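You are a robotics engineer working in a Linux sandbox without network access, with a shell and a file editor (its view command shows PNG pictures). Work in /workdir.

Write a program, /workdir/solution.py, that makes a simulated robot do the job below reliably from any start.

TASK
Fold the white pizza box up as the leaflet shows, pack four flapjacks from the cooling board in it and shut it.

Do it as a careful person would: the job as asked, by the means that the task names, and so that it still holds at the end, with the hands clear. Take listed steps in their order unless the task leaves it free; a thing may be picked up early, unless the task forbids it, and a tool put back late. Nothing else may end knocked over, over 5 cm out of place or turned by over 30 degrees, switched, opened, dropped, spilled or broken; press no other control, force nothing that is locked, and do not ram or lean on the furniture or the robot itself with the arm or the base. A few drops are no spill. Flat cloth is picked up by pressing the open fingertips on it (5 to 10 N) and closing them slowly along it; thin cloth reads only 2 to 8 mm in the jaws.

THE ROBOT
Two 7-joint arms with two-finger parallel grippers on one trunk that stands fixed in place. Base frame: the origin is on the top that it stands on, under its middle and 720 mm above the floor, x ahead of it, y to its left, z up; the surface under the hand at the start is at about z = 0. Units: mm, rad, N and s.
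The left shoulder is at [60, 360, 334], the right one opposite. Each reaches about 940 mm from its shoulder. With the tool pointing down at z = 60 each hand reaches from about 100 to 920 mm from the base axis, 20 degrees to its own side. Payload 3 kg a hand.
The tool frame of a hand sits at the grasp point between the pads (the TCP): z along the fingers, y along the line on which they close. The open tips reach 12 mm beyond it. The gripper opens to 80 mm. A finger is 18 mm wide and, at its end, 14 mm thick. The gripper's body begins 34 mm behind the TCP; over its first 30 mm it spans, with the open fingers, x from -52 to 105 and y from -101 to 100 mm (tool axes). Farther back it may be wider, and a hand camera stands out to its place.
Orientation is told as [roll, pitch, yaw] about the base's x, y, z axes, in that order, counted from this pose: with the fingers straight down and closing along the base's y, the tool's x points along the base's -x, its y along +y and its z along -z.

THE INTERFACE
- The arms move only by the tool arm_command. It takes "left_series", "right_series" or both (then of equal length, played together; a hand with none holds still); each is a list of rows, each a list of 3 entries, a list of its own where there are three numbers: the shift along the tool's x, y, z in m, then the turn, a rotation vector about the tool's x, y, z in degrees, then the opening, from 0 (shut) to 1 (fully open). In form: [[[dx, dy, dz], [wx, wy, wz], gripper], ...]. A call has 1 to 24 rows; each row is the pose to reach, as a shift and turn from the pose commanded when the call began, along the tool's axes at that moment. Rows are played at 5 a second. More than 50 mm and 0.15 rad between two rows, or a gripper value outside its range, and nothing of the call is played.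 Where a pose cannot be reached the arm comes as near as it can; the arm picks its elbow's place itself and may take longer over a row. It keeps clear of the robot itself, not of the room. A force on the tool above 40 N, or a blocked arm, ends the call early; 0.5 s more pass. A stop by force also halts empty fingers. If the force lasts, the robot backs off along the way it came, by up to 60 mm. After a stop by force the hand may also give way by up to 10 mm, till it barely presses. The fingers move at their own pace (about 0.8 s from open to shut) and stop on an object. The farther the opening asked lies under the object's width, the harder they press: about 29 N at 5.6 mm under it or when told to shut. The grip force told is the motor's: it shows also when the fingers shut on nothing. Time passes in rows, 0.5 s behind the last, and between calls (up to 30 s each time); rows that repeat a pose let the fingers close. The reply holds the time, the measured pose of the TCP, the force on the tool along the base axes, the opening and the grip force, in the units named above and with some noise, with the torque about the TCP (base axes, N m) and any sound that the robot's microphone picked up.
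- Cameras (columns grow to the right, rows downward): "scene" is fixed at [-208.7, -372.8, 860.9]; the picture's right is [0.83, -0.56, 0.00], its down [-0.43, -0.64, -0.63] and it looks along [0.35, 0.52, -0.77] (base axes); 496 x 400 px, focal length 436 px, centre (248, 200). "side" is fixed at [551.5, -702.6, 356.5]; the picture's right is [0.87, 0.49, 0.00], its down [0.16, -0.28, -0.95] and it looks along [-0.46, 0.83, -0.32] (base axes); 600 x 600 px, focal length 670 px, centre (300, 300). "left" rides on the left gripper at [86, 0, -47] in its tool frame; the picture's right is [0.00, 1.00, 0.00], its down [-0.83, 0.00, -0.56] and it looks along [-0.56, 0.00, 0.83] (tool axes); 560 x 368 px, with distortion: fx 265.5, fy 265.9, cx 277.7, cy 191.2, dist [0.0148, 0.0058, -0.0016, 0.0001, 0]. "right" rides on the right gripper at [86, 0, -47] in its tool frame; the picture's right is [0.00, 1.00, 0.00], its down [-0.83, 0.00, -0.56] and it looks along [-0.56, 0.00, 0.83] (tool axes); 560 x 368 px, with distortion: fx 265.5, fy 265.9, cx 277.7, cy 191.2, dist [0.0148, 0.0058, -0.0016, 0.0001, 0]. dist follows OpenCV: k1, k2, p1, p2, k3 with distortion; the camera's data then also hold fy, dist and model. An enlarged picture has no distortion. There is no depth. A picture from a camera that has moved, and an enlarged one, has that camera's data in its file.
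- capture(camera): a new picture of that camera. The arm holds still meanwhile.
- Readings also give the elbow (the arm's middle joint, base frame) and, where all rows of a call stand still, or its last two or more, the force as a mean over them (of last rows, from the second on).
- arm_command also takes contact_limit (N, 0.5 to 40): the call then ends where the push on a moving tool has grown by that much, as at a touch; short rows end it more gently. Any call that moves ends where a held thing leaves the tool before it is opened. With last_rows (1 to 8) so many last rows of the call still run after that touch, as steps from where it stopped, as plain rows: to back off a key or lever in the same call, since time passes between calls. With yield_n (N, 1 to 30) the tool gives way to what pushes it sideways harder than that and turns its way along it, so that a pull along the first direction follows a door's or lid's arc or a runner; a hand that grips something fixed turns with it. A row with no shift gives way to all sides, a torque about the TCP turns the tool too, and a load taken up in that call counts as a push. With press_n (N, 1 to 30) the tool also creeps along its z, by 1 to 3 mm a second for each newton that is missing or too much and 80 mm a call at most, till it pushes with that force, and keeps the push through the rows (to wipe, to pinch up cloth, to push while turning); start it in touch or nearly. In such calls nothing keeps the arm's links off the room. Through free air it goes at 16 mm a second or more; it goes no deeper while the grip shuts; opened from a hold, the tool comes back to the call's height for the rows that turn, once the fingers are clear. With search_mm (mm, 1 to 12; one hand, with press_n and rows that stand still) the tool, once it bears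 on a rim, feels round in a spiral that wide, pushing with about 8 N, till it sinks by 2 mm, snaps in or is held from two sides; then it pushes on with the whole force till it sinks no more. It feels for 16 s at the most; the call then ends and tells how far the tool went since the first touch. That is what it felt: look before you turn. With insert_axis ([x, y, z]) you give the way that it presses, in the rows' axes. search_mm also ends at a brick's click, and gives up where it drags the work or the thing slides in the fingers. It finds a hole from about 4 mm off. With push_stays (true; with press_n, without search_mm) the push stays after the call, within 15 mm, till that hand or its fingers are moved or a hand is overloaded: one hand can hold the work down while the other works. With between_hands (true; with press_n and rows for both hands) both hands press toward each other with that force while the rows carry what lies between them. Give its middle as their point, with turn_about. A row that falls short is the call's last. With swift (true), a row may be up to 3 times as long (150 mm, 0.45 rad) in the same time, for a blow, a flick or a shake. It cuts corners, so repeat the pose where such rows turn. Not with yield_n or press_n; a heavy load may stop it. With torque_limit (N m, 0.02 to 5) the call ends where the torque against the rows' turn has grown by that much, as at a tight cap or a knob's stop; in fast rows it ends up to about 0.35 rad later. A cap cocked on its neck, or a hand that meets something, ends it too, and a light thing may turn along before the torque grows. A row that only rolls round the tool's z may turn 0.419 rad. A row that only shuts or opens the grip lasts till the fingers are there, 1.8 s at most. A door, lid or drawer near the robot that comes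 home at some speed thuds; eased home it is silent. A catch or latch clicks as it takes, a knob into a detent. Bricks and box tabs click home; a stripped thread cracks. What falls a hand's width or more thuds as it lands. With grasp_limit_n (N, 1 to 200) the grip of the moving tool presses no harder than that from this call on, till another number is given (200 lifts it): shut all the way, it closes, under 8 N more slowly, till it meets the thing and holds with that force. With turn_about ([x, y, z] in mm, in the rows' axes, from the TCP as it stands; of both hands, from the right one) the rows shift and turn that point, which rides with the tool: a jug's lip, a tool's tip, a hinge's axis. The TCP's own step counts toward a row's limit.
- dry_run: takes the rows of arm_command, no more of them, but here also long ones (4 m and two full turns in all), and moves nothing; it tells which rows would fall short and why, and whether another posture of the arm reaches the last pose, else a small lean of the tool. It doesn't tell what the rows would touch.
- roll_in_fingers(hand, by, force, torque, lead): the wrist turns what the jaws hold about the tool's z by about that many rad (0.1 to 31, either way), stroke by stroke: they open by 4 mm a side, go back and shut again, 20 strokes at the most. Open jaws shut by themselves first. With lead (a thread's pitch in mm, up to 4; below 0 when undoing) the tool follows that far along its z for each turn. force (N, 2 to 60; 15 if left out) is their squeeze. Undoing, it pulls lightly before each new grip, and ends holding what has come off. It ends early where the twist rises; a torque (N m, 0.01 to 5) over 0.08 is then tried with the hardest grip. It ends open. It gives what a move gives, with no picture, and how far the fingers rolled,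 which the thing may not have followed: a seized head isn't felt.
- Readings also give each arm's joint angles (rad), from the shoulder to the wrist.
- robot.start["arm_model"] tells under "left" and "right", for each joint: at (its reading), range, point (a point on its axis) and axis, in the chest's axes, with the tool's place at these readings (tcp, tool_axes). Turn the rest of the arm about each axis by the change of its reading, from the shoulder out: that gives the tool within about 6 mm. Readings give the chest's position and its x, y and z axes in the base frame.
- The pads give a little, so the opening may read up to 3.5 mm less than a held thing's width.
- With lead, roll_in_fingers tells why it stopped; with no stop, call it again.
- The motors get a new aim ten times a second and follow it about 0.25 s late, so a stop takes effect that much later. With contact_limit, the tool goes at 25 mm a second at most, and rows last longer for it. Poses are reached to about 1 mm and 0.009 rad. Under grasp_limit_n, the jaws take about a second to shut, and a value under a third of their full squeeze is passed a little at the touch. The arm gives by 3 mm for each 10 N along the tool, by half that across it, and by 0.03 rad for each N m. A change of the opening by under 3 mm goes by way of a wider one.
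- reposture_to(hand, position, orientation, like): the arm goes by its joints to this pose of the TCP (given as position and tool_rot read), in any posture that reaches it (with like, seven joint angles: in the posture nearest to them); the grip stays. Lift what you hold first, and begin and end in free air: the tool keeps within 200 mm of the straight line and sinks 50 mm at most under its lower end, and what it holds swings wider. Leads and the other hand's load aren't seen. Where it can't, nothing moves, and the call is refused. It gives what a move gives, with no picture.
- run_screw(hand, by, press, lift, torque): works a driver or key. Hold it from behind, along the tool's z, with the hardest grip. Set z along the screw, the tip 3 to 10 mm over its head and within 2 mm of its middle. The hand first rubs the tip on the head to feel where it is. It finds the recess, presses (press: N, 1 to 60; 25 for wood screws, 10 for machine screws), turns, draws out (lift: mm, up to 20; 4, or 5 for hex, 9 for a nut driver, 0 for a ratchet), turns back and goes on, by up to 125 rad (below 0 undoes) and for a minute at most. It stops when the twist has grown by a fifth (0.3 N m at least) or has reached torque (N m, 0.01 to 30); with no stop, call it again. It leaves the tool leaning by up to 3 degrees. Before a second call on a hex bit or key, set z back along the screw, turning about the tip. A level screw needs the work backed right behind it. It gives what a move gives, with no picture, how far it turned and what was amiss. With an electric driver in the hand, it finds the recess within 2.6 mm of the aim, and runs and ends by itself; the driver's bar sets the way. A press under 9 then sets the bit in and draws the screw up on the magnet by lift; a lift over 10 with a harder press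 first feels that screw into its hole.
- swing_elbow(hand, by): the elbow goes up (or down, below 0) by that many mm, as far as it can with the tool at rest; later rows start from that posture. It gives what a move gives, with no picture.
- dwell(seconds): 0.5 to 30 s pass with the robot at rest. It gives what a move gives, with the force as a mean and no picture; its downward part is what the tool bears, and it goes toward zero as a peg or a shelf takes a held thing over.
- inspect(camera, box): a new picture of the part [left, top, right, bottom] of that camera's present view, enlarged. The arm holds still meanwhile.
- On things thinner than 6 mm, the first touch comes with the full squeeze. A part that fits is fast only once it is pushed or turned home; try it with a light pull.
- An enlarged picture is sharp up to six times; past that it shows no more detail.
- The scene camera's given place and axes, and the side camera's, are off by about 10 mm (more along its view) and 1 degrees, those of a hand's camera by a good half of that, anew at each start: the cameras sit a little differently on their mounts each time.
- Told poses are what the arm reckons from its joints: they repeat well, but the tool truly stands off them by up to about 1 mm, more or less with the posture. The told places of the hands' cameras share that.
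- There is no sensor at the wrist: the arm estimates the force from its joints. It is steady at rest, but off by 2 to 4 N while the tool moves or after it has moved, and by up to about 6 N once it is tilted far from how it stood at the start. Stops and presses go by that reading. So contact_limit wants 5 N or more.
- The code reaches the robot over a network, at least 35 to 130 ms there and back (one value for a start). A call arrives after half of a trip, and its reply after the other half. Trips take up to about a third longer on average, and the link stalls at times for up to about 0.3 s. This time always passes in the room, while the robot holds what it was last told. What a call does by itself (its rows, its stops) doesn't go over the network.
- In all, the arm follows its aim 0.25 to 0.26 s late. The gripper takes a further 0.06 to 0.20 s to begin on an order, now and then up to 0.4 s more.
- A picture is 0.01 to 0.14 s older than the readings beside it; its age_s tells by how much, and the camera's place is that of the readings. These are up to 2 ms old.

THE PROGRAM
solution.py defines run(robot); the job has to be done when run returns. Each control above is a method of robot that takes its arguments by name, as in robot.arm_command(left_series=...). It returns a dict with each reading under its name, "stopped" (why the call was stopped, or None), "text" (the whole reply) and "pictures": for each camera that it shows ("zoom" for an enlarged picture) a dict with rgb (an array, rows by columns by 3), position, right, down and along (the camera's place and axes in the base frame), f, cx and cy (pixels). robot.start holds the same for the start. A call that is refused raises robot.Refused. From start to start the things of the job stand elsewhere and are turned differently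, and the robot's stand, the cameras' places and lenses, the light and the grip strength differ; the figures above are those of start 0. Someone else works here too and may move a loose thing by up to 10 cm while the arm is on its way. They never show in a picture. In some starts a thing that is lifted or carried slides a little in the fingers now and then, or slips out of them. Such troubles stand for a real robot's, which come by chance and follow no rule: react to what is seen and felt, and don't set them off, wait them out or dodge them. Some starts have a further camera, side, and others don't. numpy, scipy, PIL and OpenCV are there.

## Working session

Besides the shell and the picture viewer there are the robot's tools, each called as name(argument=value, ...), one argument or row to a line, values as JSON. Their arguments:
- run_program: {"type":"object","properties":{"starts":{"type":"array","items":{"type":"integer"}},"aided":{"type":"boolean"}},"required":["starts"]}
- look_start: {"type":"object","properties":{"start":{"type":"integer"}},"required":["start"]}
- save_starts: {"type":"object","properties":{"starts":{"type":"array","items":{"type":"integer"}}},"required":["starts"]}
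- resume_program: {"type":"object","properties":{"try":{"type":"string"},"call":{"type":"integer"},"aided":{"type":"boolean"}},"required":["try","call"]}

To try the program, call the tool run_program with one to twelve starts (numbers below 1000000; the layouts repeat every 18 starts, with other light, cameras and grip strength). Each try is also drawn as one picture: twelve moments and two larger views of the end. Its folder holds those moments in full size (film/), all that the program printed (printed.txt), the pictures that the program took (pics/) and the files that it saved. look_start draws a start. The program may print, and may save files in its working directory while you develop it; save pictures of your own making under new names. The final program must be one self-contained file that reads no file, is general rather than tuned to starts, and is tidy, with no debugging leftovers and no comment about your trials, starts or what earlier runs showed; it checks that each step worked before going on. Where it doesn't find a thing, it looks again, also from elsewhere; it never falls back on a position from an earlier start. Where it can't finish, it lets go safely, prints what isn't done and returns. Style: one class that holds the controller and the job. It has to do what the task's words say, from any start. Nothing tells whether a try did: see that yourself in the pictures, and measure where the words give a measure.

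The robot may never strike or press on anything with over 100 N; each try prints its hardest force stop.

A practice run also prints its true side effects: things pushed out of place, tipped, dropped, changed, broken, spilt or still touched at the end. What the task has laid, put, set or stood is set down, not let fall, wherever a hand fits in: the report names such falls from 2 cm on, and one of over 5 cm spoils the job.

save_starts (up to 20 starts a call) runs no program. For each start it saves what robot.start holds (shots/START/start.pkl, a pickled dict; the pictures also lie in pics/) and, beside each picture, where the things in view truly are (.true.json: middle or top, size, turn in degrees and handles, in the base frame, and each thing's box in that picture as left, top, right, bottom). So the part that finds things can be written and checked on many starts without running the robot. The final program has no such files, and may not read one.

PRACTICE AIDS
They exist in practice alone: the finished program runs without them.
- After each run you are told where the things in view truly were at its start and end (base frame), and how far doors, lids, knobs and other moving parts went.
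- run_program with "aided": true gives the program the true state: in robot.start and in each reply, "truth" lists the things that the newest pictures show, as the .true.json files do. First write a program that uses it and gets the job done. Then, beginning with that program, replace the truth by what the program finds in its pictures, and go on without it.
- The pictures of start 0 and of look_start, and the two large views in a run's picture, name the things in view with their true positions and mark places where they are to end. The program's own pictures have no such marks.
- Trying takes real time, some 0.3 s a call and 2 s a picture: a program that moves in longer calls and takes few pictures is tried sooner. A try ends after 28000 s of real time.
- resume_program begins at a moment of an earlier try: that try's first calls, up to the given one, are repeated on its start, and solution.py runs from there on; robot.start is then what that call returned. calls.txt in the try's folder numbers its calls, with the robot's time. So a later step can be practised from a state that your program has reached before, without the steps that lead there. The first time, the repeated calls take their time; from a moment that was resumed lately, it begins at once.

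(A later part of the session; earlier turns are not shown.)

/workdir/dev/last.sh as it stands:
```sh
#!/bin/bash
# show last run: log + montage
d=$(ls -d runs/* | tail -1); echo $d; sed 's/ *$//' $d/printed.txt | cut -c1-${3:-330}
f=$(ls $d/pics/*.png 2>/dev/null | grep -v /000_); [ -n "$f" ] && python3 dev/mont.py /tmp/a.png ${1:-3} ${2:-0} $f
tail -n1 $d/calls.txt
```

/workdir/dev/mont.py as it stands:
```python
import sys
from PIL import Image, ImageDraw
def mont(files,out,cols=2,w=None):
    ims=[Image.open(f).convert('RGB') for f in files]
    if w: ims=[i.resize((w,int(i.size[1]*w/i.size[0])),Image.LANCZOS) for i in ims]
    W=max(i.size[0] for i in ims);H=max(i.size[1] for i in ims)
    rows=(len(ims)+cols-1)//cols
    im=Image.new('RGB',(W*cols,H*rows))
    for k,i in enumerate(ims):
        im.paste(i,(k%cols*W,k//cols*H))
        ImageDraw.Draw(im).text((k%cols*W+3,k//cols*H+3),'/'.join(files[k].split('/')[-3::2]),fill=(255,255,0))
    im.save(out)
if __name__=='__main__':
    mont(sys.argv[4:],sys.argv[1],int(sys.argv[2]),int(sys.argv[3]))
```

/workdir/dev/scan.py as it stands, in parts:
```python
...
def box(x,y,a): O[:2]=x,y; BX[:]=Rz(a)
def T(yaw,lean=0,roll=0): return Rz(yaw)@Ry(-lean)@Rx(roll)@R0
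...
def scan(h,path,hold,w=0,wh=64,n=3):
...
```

resume_program(
  try="023_start14",
  call=76,
  aided=true,
)

```text
start 14: the program ran to its end; ended at 232 s after 32 calls; force stops 0; side effects: bake box inner is still touched; bake box lid is still touched; picture: runs/024_start14/film.png
truly, at the start (base frame, mm): white pizza box middle [148.0, -130.0, 2.0], turned -84.0 degrees; flapjack middle [98.0, 226.0, 19.0], turned -84.0 degrees; white pizza box inside top [150.0, -129.0, 3.0], turned -84.0 degrees; flapjack middle [202.0, 134.0, 19.0], turned -83.0 degrees; flapjack middle [98.0, 134.0, 19.0], turned -87.0 degrees; flapjack middle [202.0, 226.0, 19.0], turned -91.0 degrees; leaflet middle [466.0, 284.0, 133.0], turned -88.0 degrees; white pizza box lid flap middle [434.0, -99.0, 2.0], turned to 0.0 degrees (shut 90.0, open 0.0); white pizza box left lid wing middle [337.0, -22.0, 2.0], turned to 0.0 degrees (shut 90.0, open 0.0); white pizza box lid middle [343.0, -108.0, 2.0], turned to 0.0 degrees (shut 90.0, open 0.0)
truly, at the end (base frame, mm): white pizza box middle [326.0, -119.0, 21.0], turned -89.0 degrees; flapjack middle [98.0, 226.0, 19.0], turned -84.0 degrees; white pizza box inside top [328.0, -119.0, 22.0], turned -89.0 degrees; flapjack middle [202.0, 134.0, 19.0], turned -83.0 degrees; flapjack middle [98.0, 134.0, 19.0], turned -87.0 degrees; flapjack middle [202.0, 226.0, 19.0], turned -91.0 degrees; white pizza box wall top middle [238.0, -121.0, 77.0], turned to 0.3 degrees (shut 90.0, open 0.0); white pizza box lid middle [520.0, -115.0, 1.0], turned to 5.8 degrees (shut 90.0, open 0.0); white pizza box inner wall middle [230.0, -121.0, 98.0], turned to -12.2 degrees (shut 90.0, open 0.0); white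 pizza box front wall middle [242.0, -121.0, 55.0], turned to 68.3 degrees (shut 90.0, open 0.0); white pizza box left front ear middle [250.0, -59.0, 62.0], turned to 84.5 degrees (shut 90.0, open 0.0); white pizza box right front ear middle [253.0, -181.0, 62.0], turned to 84.6 degrees (shut 90.0, open 0.0); white pizza box left lid wing middle [521.0, -29.0, 2.0], turned to 0.1 degrees (shut 90.0, open 0.0); white pizza box right lid wing middle [524.0, -201.0, 2.0], turned to 0.1 degrees (shut 90.0, open 0.0); white pizza box back wall middle [425.0, -117.0, 3.0], turned to 5.2 degrees (shut 90.0, open 0.0); white pizza box lid flap middle [611.0, -113.0, 2.0], turned to 0.1 degrees (shut 90.0, open 0.0)
truly, parts that move: white pizza box lid flap turns from 90 (shut) to 0 (open) degrees: 0 at the start, 0 to 0.1 on the way, 0.1 at the end; white pizza box left lid wing turns from 90 (shut) to 0 (open) degrees: 0 at the start, 0 to 0.1 on the way, 0.1 at the end; white pizza box lid turns from 90 (shut) to 0 (open) degrees: 0 at the start, -0.2 to 5.9 on the way, 5.8 at the end; white pizza box right lid wing turns from 90 (shut) to 0 (open) degrees: 0 at the start, 0 to 0.1 on the way, 0.1 at the end; white pizza box back wall turns from 90 (shut) to 0 (open) degrees: -0 at the start, -0.2 to 5.2 on the way, 5.2 at the end; white pizza box right back ear turns from 90 (shut) to 0 (open) degrees: 0 at the start, -26.7 to 147.4 on the way, 78.8 at the end; white pizza box left back ear turns from 90 (shut) to 0 (open) degrees: 0 at the start, -23.6 to 151.8 on the way, 81.1 at the end; white pizza box right side turns from 90 (shut) to 0 (open) degrees: 0 at the start, 0 to 145.4 on the way, 80.3 at the end
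```

```bash
cd /workdir; dev/last.sh 2
```

```text
runs/024_start14
1 raise_front  t183 L[-175.8    0.1   14.9] F[-1  0  4] w0.0 BOX(322,-119,1 y1 t0) lbe=81 lfe=80 ls=80 rbe=79 rfe=80 rs=80
2 raise_front  t184 L[-174.9   -0.7   15.1] F[-1  1  2] w0.0
3 raise_front  t186 L[-175.2   -1.    12. ] F[0 1 2] w0.0  TOUCH7
4 raise_front  t187 L[-174.5   -0.    12.2] F[0 1 2] w0.0
5 raise_front  t188 L[-169.    -0.    12.1] F[-11   1   0] w0.0
6 raise_front  t191 L[-160.1   -0.5   36.6] F[-13   0   5] w0.0 BOX(324,-118,1 y1 t0) iw=16 wt=23
7 raise_front  t193 L[-167.8   -0.4   13.7] F[-5  1  2] w0.0 iw=3 wt=6
8 raise_front  t197 L[-88.2  -0.4  73.8] F[-2 -1  2] w0.0 fw=81 iw=9 lfe=87 rfe=87 wt=25
9 raise_front  t198 L[-80.3  -0.4  72.7] F[-3 -2  5] w0.0 fw=88 lfe=89 rfe=89
10 raise_front  t199 L[-72.6  -0.7  65.5] F[-2  1  9] w0.0 fw=91 iw=13 lfe=96 rfe=95 wt=37
11 raise_front  t201 L[-120.3   -0.6   96.8] F[1 0 1] w0.0 fw=47 iw=4 lfe=80 rfe=80 wt=15
12 let_go  t202 R[44.3 -9.5 66.9] F[ 0 -1  0] w63.7
13 hold  t204 R[190.6   0.1  90.6] F[0 1 0] w63.7
14 hold repo t205 R[190.   -0.4  80.1] F[-1  0  0] w63.7
15 hold  t207 R[190.3  -0.1  15.1] F[ 0 -1  3] w63.7
16 hold  t208 R[190.3  -0.1  14.9] F[-3 -3 14] w63.7
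17 roll_front  t211 L[-145.2   -0.3   86.7] F[2 2 3] w40.0
18 roll_front repo t212 L[-144.8   -0.2   75.1] F[-1  1  2] w40.0 fw=44
19 roll_front  t214 L[-122.2    0.1   73.9] F[1 0 1] w42.8
20 roll_front  t216 L[-102.    -0.2   75.8] F[-1  1  2] w43.2 fw=48
21 roll_front  t217 L[-92.5  -0.   69.4] F[0 2 1] w43.2 fw=55 wt=17
22 roll_front  t218 L[-85.3   0.7  59.4] F[-2 -1  2] w43.2 fw=60 lfe=82 rfe=82
23 roll_front  t219 L[-82.6  -0.4  53.6] F[-2  2  3] w43.2 fw=61
24 roll_front  t221 L[-77.7   0.2  46.6] F[-2  1  3] w39.2 fw=68 lfe=84 rfe=84
25 roll_front  t222 L[-70.4  -0.9  47.3] F[-5  7 22] w28.1 fw=87 iw=-9 lfe=89 rfe=89 wt=6
26 roll_front  t223 L[-72.   -1.4  46.6] F[-4 11 34] w22.3 fw=91 iw=-12 lfe=90 rfe=90 wt=0
27 roll_front  t225 L[-78.1  -1.5  40.5] F[-8  6 26] w15.1 fw=104 iw=-28 lfe=150 rfe=150 wt=-22
28 roll_front  t226 L[-76.3  -2.   41. ] F[-2  9 27] w12.2 iw=-31 lfe=147 rfe=148 wt=-17
29 roll_front  t228 L[-76.   -2.   41.8] F[-1  9 28] w10.1 fw=102 lfe=140 rfe=140 wt=-14
30 test  t231 L[-77.9  -2.1  47. ] F[-1  2  3] w29.5 fw=88 iw=-13 lfe=89 rfe=89 wt=-0
31 test  t232 L[-78.6  -0.   89.5] F[-1  0 -1] w29.5 BOX(326,-119,21 y1 t11) bw=5 fw=68 l=6 lfe=84 rfe=85
32 snap capt t0

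108 231.8 s capture
```

```bash
cd /workdir/dev; time python3 - <<'E'
from scan import *
box(322,-115,0)
print(T(-90,0,20)[:,2])
for hv,hl,v,r in((-10,20,0,-20),(-20,20,30,-20),(-20,20,20,-25)):
  H=[((42,hv,70),T(180,hl)),((42,hv,18),T(180,hl))]
  scan('left',[((-180,v,60),T(-90)),((-180,v,13),T(-90)),((-150,v,55),T(-90)),((-105,v,75),T(-90,0,r)),((-70,v,55),T(-90,0,r)),((-80,v,30),T(-90,0,r)),((-78,v,30),T(-90,0,-5))],H,n=2)
E
```

```text
[ 0.34  0.   -0.94]
left 13 15
   -43 left_l6b right_l5c | 29 left_hand w_table | 32 right_cam w_table | m 0.59 0.52 [1.4, 0.4, -0.0, 2.4, 0.0, 0.3, -0.2] [-0.8, 0.8, 1.2, 2.5, -0.8, 0.9, -2.0]
   -43 left_l6b right_l5c | 29 left_hand w_table | 32 right_cam w_table | m 0.60 0.52 [1.2, 0.4, 0.2, 2.4, -0.2, 0.3, -0.0] [-0.8, 0.8, 1.2, 2.5, -0.8, 0.9, -2.0]
left 13 15
   -10 left_l6c right_l5c | 22 left_hand w_bracket | 32 right_cam w_table | m 0.50 0.50 [1.4, 0.3, -0.0, 2.5, 0.0, 0.3, -0.2] [-0.8, 0.7, 1.2, 2.5, -0.8, 0.8, -2.1]
   -10 left_l6c right_l5c | 22 left_hand w_bracket | 32 right_cam w_table | m 0.50 0.50 [1.6, 0.3, -0.2, 2.5, 0.2, 0.3, -0.3] [-0.8, 0.7, 1.2, 2.5, -0.8, 0.8, -2.1]
left 13 15
   -24 left_nub right_l7 | 20 left_hand w_table | 32 right_cam w_table | m 0.53 0.50 [1.4, 0.3, -0.0, 2.5, 0.0, 0.3, -0.2] [-0.8, 0.7, 1.2, 2.5, -0.8, 0.8, -2.1]
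   -24 left_nub right_l7 | 20 left_hand w_table | 32 right_cam w_table | m 0.53 0.50 [1.2, 0.3, 0.2, 2.5, -0.2, 0.3, -0.0] [-0.8, 0.7, 1.2, 2.5, -0.8, 0.8, -2.1]
real	0m12.898s
user	0m12.966s
sys	0m0.064s
```

```bash
cd /workdir/dev && ls && cat parts/10_head.py && cat parts/20_motion.py
```

```text
base.py
chk.py
fake.py
harness.py
kin.py
last.sh
mk.sh
mont.py
parts
scan.py
vis.py
"""Fold a pizza box from its blank, pack four flapjacks in it and shut it.

Box frame: the origin is on the table under the middle of the box's floor,
u points to the lid, v to the left and z up. Lengths are in mm, angles in degrees.
"""
import cv2
import numpy as np
from scipy.optimize import least_squares
from scipy.spatial.transform import Rotation

OTHER = {"left": "right", "right": "left"}
SIDE = {"left": 1, "right": -1}
DOWN = np.diag([-1.0, 1.0, -1.0])

# A fingertip: half its width, its thickness, and its reach beyond the TCP.
TIP_X, TIP_Y, TIP_Z = 8.8, 13.3, 12.0

# The card.
CARD = 3.0
WALL = 38.0
SIDE_V = 76.0
END_U = 81.5
EAR_U = 78.5
LID = 153.0
WING_V = 72.0
TUCK = 29.0

# Where both arms reach all round the blank.
WORK_PLACE = (320.0, -112.0)


class Trouble(Exception):
    """A step could not be done."""


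def vec(*values):
    return np.array(values, float)


def cos(angle):
    return np.cos(np.radians(angle))


def sin(angle):
    return np.sin(np.radians(angle))


def rot(axis, angle):
    return Rotation.from_euler(axis, angle, degrees=True).as_matrix()


def tool(yaw, lean=0.0, roll=0.0):
    """Axes of a hand that points down; it leans toward its camera, which is at -u for yaw 0."""
    return rot("z", yaw) @ rot("y", -lean) @ rot("x", roll) @ DOWN


POSTURE = {
    "left side": (1.0, 0.2, 0.0, 2.7, 0.0, 0.2, -0.6),
    "right side": (-0.5, 0.3, 0.6, 2.8, -1.4, 0.2, -0.2),
    "right holds side": (-0.1, 0.3, 0.4, 2.6, -2.2, -0.2, 0.8),
    "left holds side": (0.6, 0.4, 0.4, 2.5, 0.1, 0.1, -0.8),
    "left holds front": (1.7, 0.4, -0.4, 2.4, -0.1, 0.3, 1.4),
    "right ears": (-1.1, 0.8, 1.2, 2.6, -1.3, 0.8, -1.9),
    "right holds back": (-0.7, 0.8, 1.1, 2.4, -1.0, 0.8, -1.9),
    "left rolls": (1.3, 0.3, 0.0, 2.5, 0.0, 0.4, -0.2),
}


class PizzaBoxJob:
    def __init__(self, robot):
        self.robot = robot
        self.now = robot.start
        self.aim = {hand: self.pose(hand) for hand in SIDE}
        self.jaw = {hand: min(80.0, self.now[hand + "_grip_width"]) for hand in SIDE}
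        self.rows = []
        self.set_box(*WORK_PLACE, 0.0)

    # ---- moving ----

    def set_box(self, x, y, yaw):
        self.origin, self.yaw, self.axes = vec(x, y, 0), yaw, rot("z", yaw)

    def pose(self, hand):
        turn = Rotation.from_euler("xyz", self.now[hand + "_tool_rot"]).as_matrix()
        return vec(*self.now[hand + "_position"]), turn @ DOWN

    def place(self, hand):
        """The measured TCP in the box frame."""
        return self.axes.T @ (self.pose(hand)[0] - self.origin)

    def force(self, hand):
        """The force on the tool in the box frame."""
        return self.axes.T @ vec(*self.now.get(hand + "_mean force", self.now[hand + "_ft_force"]))

    def to_base(self, hand, point=None, axes=None, jaw=None, speed=200.0, rest=0):
        """Queue a straight move to a pose in the base frame, and `rest` rows of standing there."""
        start, start_axes, start_jaw = self.rows[-1] if self.rows else (*self.aim[hand], self.jaw[hand])
        shift = np.zeros(3) if point is None else vec(*point) - start
        turn = np.zeros(3) if axes is None else Rotation.from_matrix(start_axes.T @ axes).as_rotvec()
        opening = 0.0 if jaw is None else jaw - start_jaw
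        count = max(1, int(np.ceil(max(np.linalg.norm(shift) * 5 / speed, np.linalg.norm(turn) / 0.145))))
        for row in range(1, count + rest + 1):
            part = min(1.0, row / count)
            self.rows.append((start + part * shift, start_axes @ Rotation.from_rotvec(part * turn).as_matrix(),
                              start_jaw + part * opening))

    def to(self, hand, point=None, axes=None, **how):
        """Queue a straight move to a pose in the box frame."""
        self.to_base(hand, None if point is None else self.origin + self.axes @ vec(*point),
                     None if axes is None else self.axes @ axes, **how)

    def by(self, hand, shift, **how):
        """Queue a shift along the box's axes."""
        start = self.rows[-1][0] if self.rows else self.aim[hand][0]
        self.to_base(hand, start + self.axes @ vec(*shift), **how)

    def play(self, hand, may_stop=False, **options):
        """Play the queued rows; tell whether they ran to their end."""
        rows, self.rows = self.rows, []
        for first in range(0, len(rows), 24):
            part = rows[first:first + 24]
            start, start_axes = self.aim[hand]
            series = [[(start_axes.T @ (point - start) / 1000).tolist(),
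                       Rotation.from_matrix(start_axes.T @ axes).as_rotvec(degrees=True).tolist(),
                       float(np.clip(jaw / 80, 0, 1))] for point, axes, jaw in part]
            self.now = self.robot.arm_command(**{hand + "_series": series}, **options)
            self.aim[hand], self.jaw[hand] = part[-1][:2], part[-1][2]
            short = bool(self.now["stopped"]) or "out of reach" in self.now["text"]
            if short or "press_n" in options:
                self.aim[hand] = self.pose(hand)
            if short and may_stop:
                return False
            if short:
                raise Trouble(f"the {hand} hand was held up: {self.now['stopped'] or 'out of reach'}")
        return True

    def settle(self, hand, tries=2):
        """Play the queued rows, which end in free air, and take out what error is left."""
        point, axes, _ = self.rows[-1]
        self.play(hand)
        for _ in range(tries):
            at, at_axes = self.pose(hand)
            if np.abs(at - point).max() < 0.4 and Rotation.from_matrix(at_axes.T @ axes).magnitude() < 0.01:
                break
            self.aim[hand] = at, at_axes
            self.to_base(hand, point, axes, rest=1)
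            self.play(hand)

    def posture(self, hand, point, axes, like):
        """Go by the joints to a pose in the box frame, in the arm posture nearest to `like`."""
        point, axes = self.origin + self.axes @ vec(*point), self.axes @ axes
        self.now = self.robot.reposture_to(hand=hand, position=point.tolist(), like=list(like),
                                           orientation=Rotation.from_matrix(axes @ DOWN).as_euler("xyz").tolist())
        self.aim[hand] = self.pose(hand) if self.now["stopped"] else (point, axes)
        if self.now["stopped"]:
            raise Trouble(f"the {hand} arm was held up: {self.now['stopped']}")

    def touch(self, hand, shift, speed=4.0, limit=5.0):
        """Feel along `shift`; give the place of the TCP at the touch, or None."""
        start, axes = self.aim[hand]
        self.by(hand, shift, speed=speed)
        if self.play(hand, may_stop=True, contact_limit=limit):
            return None
        way = self.axes @ vec(*shift) / np.linalg.norm(shift)
        self.aim[hand] = start + way * ((self.pose(hand)[0] - start) @ way), axes
        return self.place(hand)
```

```bash
cd /workdir/dev && cat parts/40_fold.py && cat harness.py && cat mk.sh && cat last.sh
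```

```text
    # ---- folding ----

    def felt(self, hand, way, least, free):
        """Whether the tool, pushing along `way`, meets at least that much more force than `free`."""
        return (free - self.force(hand)) @ vec(*way) >= least

    def clear_hands(self):
        self.to_base("right", (400, -125, 250), DOWN)
        self.play("right")
        at = self.pose("left")[0]
        self.to_base("left", (at[0] - 20, at[1], max(at[2], 350)), DOWN)
        self.to_base("left", (330, 200, 350))
        self.to_base("left", (250, 130, 260), tool(-45))
        self.play("left")

    def draw_blank(self):
        """Hook two fingertips into the floor's slots and draw the blank to the work place."""
        axes = tool(0, -35)
        edge = axes @ vec(-TIP_X, 0, TIP_Z)
        self.to("right", vec(-60, 0, 60) - edge, axes, jaw=70)
        self.to("right", vec(-80, 0, CARD + 3) - edge, speed=100)
        self.settle("right", 1)
        top = self.touch("right", (0, 0, -8))
        self.by("right", (8, 0, -2.2), speed=8)
        self.play("right")
        hook = vec(-73, 0, 0) - edge
        hook[2] = top[2] - 2
        self.set_box(*WORK_PLACE, 0.0)
        self.to("right", hook, axes, speed=40)
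        self.play("right")
        self.by("right", (-3, 0, 10), speed=50)
        self.to("right", (30, 0, 120))
        self.play("right")

    def hold(self, hand, u, v, axes, like, push=28.0):
        """Press the card to the table with two open fingertips, and keep pressing."""
        low = TIP_Z * -axes[2, 2] + TIP_X * abs(axes[2, 0]) + CARD
        self.to(hand, (u, v, 90), axes, jaw=64)
        self.play(hand)
        self.posture(hand, (u, v, 80), axes, like)
        self.to(hand, (u, v, low + 3), speed=120, rest=1)
        self.to(hand, (u, v, low - 1), speed=5)
        self.play(hand, may_stop=True)
        self.to(hand, rest=4)
        self.play(hand, press_n=push, push_stays=True)

    def let_go(self, hand, height=70.0):
        """End a press and lift the hand."""
        self.by(hand, (0, 0, height), rest=1)
        self.play(hand)
        self.aim[hand] = self.pose(hand)

    def raise_side(self, hand):
        sign = SIDE[hand]
        u = -30 if hand == "left" else 50
        out = vec(0, sign, 0)

        def corner(reach, z, lean=0.0, **how):
            axes = tool(-90 * sign, lean)
            self.to(hand, vec(u, sign * (SIDE_V + reach), z + table) - axes @ vec(-TIP_X, 0, TIP_Z), axes, **how)

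        table = 0.0
        corner(WALL + 6, 60, jaw=0)
        self.play(hand)
        self.posture(hand, (u, sign * (SIDE_V + WALL + 6 + TIP_X), 50), tool(-90 * sign), POSTURE[hand + " side"])
        corner(WALL + 5, 3, speed=100)
        self.settle(hand, 1)
        table = self.touch(hand, (0, 0, -7), speed=3.5)[2] - TIP_Z
        corner(WALL + 4, 0.6)
        self.settle(hand, 1)
        free = self.force(hand)
        corner(32, 0.6, speed=12)
        self.play(hand)
        for angle in (10, 20, 30, 38):
            corner(32 * cos(angle), 0.6 + 32 * sin(angle))
        self.play(hand)
        corner(WALL + 3, 18)
        corner(WALL + 4, 4, rest=1)
        corner(WALL - 4, 4, speed=15)
        self.play(hand)
        for angle in range(20, 60, 10):
            corner(WALL * cos(angle) - 2, WALL * sin(angle) - 8.5)
        for angle in range(54, 154, 3):
            lean = np.clip(angle - 60, 0, 10)
            if angle + lean < 90:
                corner(WALL * cos(angle) + 1.5 * sin(angle) - 10 * sin(lean), WALL * sin(angle) - 8.5, lean)
            else:
                corner(28 * cos(angle) + 1.5 * sin(angle), 1.5 + 28 * sin(angle) - 1.5 * cos(angle), lean)
        self.play(hand)
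        self.now = self.robot.dwell(seconds=12)
        corner(-12, 32, 10, speed=40)
        corner(4, 36, 10, speed=40)
        corner(20, 50)
        self.play(hand)

    def fold_ears(self, hand, end, most=150):
        """Sweep the two ears at one end (+1 back, -1 front) inward, well past square."""
        axes, side = tool(90 + 90 * end), 87.0
        for sign in (1, -1):
            def finger(angle, z, gap=0.0, **how):
                along = vec(end * cos(angle), -sign * sin(angle), 0)
                normal = vec(end * sin(angle), sign * cos(angle), 0)
                jaw = np.interp(angle, (0, 60), (80, 50))
                height = np.interp(angle, (70, 110), (35, 19))
                hinge = vec(end * EAR_U, sign * (SIDE_V + height * cos(side)), z + TIP_Z)
                off = CARD / 2 + gap + TIP_X * abs(normal[0]) + TIP_Y / 2 * abs(normal[1])
                self.to(hand, hinge + 30 * along + off * normal - vec(0, sign * (jaw + TIP_Y) / 2, 0), axes,
                        jaw=jaw, **how)

            finger(-25, 50, gap=4, rest=1)
            finger(-25, 20, gap=4, speed=100, rest=1)
            for angle in np.linspace(-25, most, 20):
                finger(angle, 20)
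            self.to(hand, rest=5)
            self.play(hand)
            finger(most - 25, 24)
            finger(most - 50, 34)
            finger(most - 70, 55, speed=60)
            self.play(hand)

    def raise_front(self):
        hand = "left"

        def corner(reach, z, lean=0.0, **how):
            axes = tool(0, lean)
            self.to(hand, vec(-END_U - reach, 0, z + table) - axes @ vec(-TIP_X, 0, TIP_Z), axes, **how)

        table = 0.0
        corner(86, 45, jaw=0)
        corner(85, 3, speed=100)
        self.settle(hand, 1)
        table = self.touch(hand, (0, 0, -7), speed=3.5)[2] - TIP_Z
        corner(84, 0.5)
        self.settle(hand, 1)
        corner(74, 0.5, speed=12)
        self.play(hand)
        for angle in (10, 20, 30, 40):
            corner(WALL + 36 * cos(angle), 0.5 + 36 * sin(angle))
        self.to(hand, rest=3)
        self.play(hand)
        corner(84, 24)
        corner(85, 2, rest=1)
        corner(75, 2, speed=15)
        self.play(hand)
        for angle in range(10, 96, 5):
            corner(74 * cos(angle), 74 * sin(angle) - 8, np.clip((angle - 20) / 3, 0, 22))
        self.play(hand)
        for p in ((120, 130), (140, 150)):
            for angle in p:
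                corner(5 + 31 * cos(angle) + 1.5 * sin(angle), 39 + 31 * sin(angle) - 1.5 * cos(angle), 22, speed=20)
            self.play(hand)
        corner(-15, 68, 22, speed=40)
        corner(30, 85, speed=60)
        self.play(hand)

    def roll_front(self):
        hand, axes = "left", tool(-90)

        def pads(inner, z, outer, **how):
            self.to(hand, ((inner + outer) / 2, 0, z + TIP_Z), axes, jaw=inner - outer, **how)

        pads(-125, 75, -165)
        self.play(hand)
        self.posture(hand, (-145, 0, 75), axes, POSTURE["left rolls"])
        pads(-101, 62, -144, speed=40)
        self.play(hand)
        for P in ((110, 120, 130), (140, 150), (160, 170), (180,)):
            for p in P:
                R = np.interp(p, (100, 140, 180), (25, 32, 38))
                u = -86 - R * cos(p) - 1.5 * sin(p) - TIP_Y
                pads(u, 39.5 + R * sin(p) - 1.5 * cos(p), u - 43, speed=25)
            self.play(hand)
        for P in ((190, 200), (210, 220), (230, 240), (250, 260), (270,)):
            for p in P:
                R = np.interp(p, (180, 220), (18, 22))
                pads(np.interp(p, (180, 220), (-79, -74.5)) - R * cos(p) - 1.5 * sin(p), 39.5 + R * sin(p) - 1.5 * cos(p),
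                     np.interp(p, (195, 220), (-100, -83.5)), speed=15)
            self.play(hand)
        self.to(hand, jaw=0, rest=3)
        self.play(hand)



# ================= dev harness =================
import pickle, re, sys, traceback
np.set_printoptions(precision=1,suppress=True,linewidth=200)
STD=re.compile(r'^(clock|(left|right)_(position|tool_rot|ft_force|torque|grip_width|grip_force|joint angles|elbow):|chest|(left|right) joints allow)')
class Spy:
    def __init__(s,robot): s.r=robot; s.start=robot.start; s.Refused=robot.Refused; s.n=0; s.hist=[]; s.seen={}; s.job=None; s.last=robot.start; s.quiet=False
    def tr(s,r):
        o=[]
        for t in r.get('truth') or []:
            if t['name']=='white pizza box':
                x=np.array([*t['centre'],t['yaw']+90,t['tilt']])
                if np.abs(s.seen.get('box',x+9)-x).max()>1.1: o.append('BOX(%d,%d,%d y%d t%d)'%tuple(x)); s.seen['box']=x
            elif 'now' in t and 'pizza' in t['name']:
                k=''.join(w[0] for w in t['name'][16:].split())
                if abs(s.seen.get(k,0)-t['now'])>0.9: o.append('%s=%.0f'%(k,t['now'])); s.seen[k]=t['now']
        return ' '.join(sorted(o))
    def __getattr__(s,name):
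        def call(**kw):
            r=getattr(s.r,name)(**kw); s.n+=1; j=s.job
            if 'truth' in r: s.last=r
            f=sys._getframe(1)
            while f.f_code.co_name in('play','settle','touch','posture','wait','look'): f=f.f_back
            s.hist.append({k:v for k,v in r.items() if k!='pictures'})
            if s.quiet: return r
            hs=[h for h in SIDE if h+'_series' in kw or kw.get('hand')==h or name=='dwell']
            x=' / '.join(l for l in r['text'].split('\n') if not STD.match(l) and 'stops so far' not in l and 'mean force' not in l and 'still pressing' not in l) if hs else ''
            x=re.sub(r'stopped in row (\d+) .*as much as was asked.*?tool got',r'TOUCH\1',x).replace('out of reach, approached as far as the arm can','OOR')
            print(s.n,f.f_code.co_name[:11],'' if name=='arm_command' else name[:4],'t%.0f'%r.get('clock',0),*['%s%s F%s w%.1f'%(h[0].upper(),j.axes.T@(vec(*r[h+'_position'])-j.origin),(j.axes.T@vec(*r.get(h+'_mean force',r[h+'_ft_force']))).round().astype(int),r[h+'_grip_width']) for h in hs],s.tr(r),x)
            return r
        return call
class Dev(PizzaBoxJob):
    def __init__(s,robot):
        spy=Spy(robot); spy.job=s; super().__init__(spy)
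    def true_box(s):
        T={t['name']:t for t in s.robot.last['truth']}; t=T['white pizza box']; yaw=t['yaw']+90
        ys=[np.degrees(np.arctan2(u['axis'][1],u['axis'][0])) for n,u in T.items() if n[16:] in('back wall','lid','lid flap','left side','right side','front wall')]
        if ys: yaw+=np.mean([(y-yaw+45)%90-45 for y in ys])
        return t['centre'][0],t['centre'][1],yaw
    def frame(s): s.set_box(*s.true_box())
    def snap(s,cam,p=None,r=150):
        if p is None: return s.robot.capture(camera=cam)
        c=CAMS[cam]; d=s.origin+s.axes@vec(*p)-c['position']; z=d@c['along']; u=c['cx']+c['f']*(d@c['right'])/z; v=c['cy']+c['f']*(d@c['down'])/z; k=c['f']*r/z
        return s.robot.inspect(camera=cam,box=[int(max(0,u-k)),int(max(0,v-k)),int(min(2*c['cx'],u+k)),int(min(2*c['cy'],v+k))])
CAMS={'scene':dict(position=vec(-208.7,-372.8,860.9),right=vec(.83,-.56,0),down=vec(-.43,-.64,-.63),along=vec(.35,.52,-.77),f=436,cx=248,cy=200),
      'side':dict(position=vec(551.5,-702.6,356.5),right=vec(.87,.49,0),down=vec(.16,-.28,-.95),along=vec(-.46,.83,-.32),f=670,cx=300,cy=300)}
def run(robot):
    j=Dev(robot)
    try: test(j)
    except Exception: traceback.print_exc(limit=-2,file=sys.stdout)
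    pickle.dump(j.robot.hist,open('hist.pkl','wb'))
    print(' '*3000)
#!/bin/bash
# build a dev solution: parts + harness + test from stdin
cd /workdir; cat dev/parts/*.py dev/harness.py - > solution.py; python3 -m py_compile solution.py
#!/bin/bash
# show last run: log + montage
d=$(ls -d runs/* | tail -1); echo $d; sed 's/ *$//' $d/printed.txt | cut -c1-${3:-330}
f=$(ls $d/pics/*.png 2>/dev/null | grep -v /000_); [ -n "$f" ] && python3 dev/mont.py /tmp/a.png ${1:-3} ${2:-0} $f
tail -n1 $d/calls.txt
```

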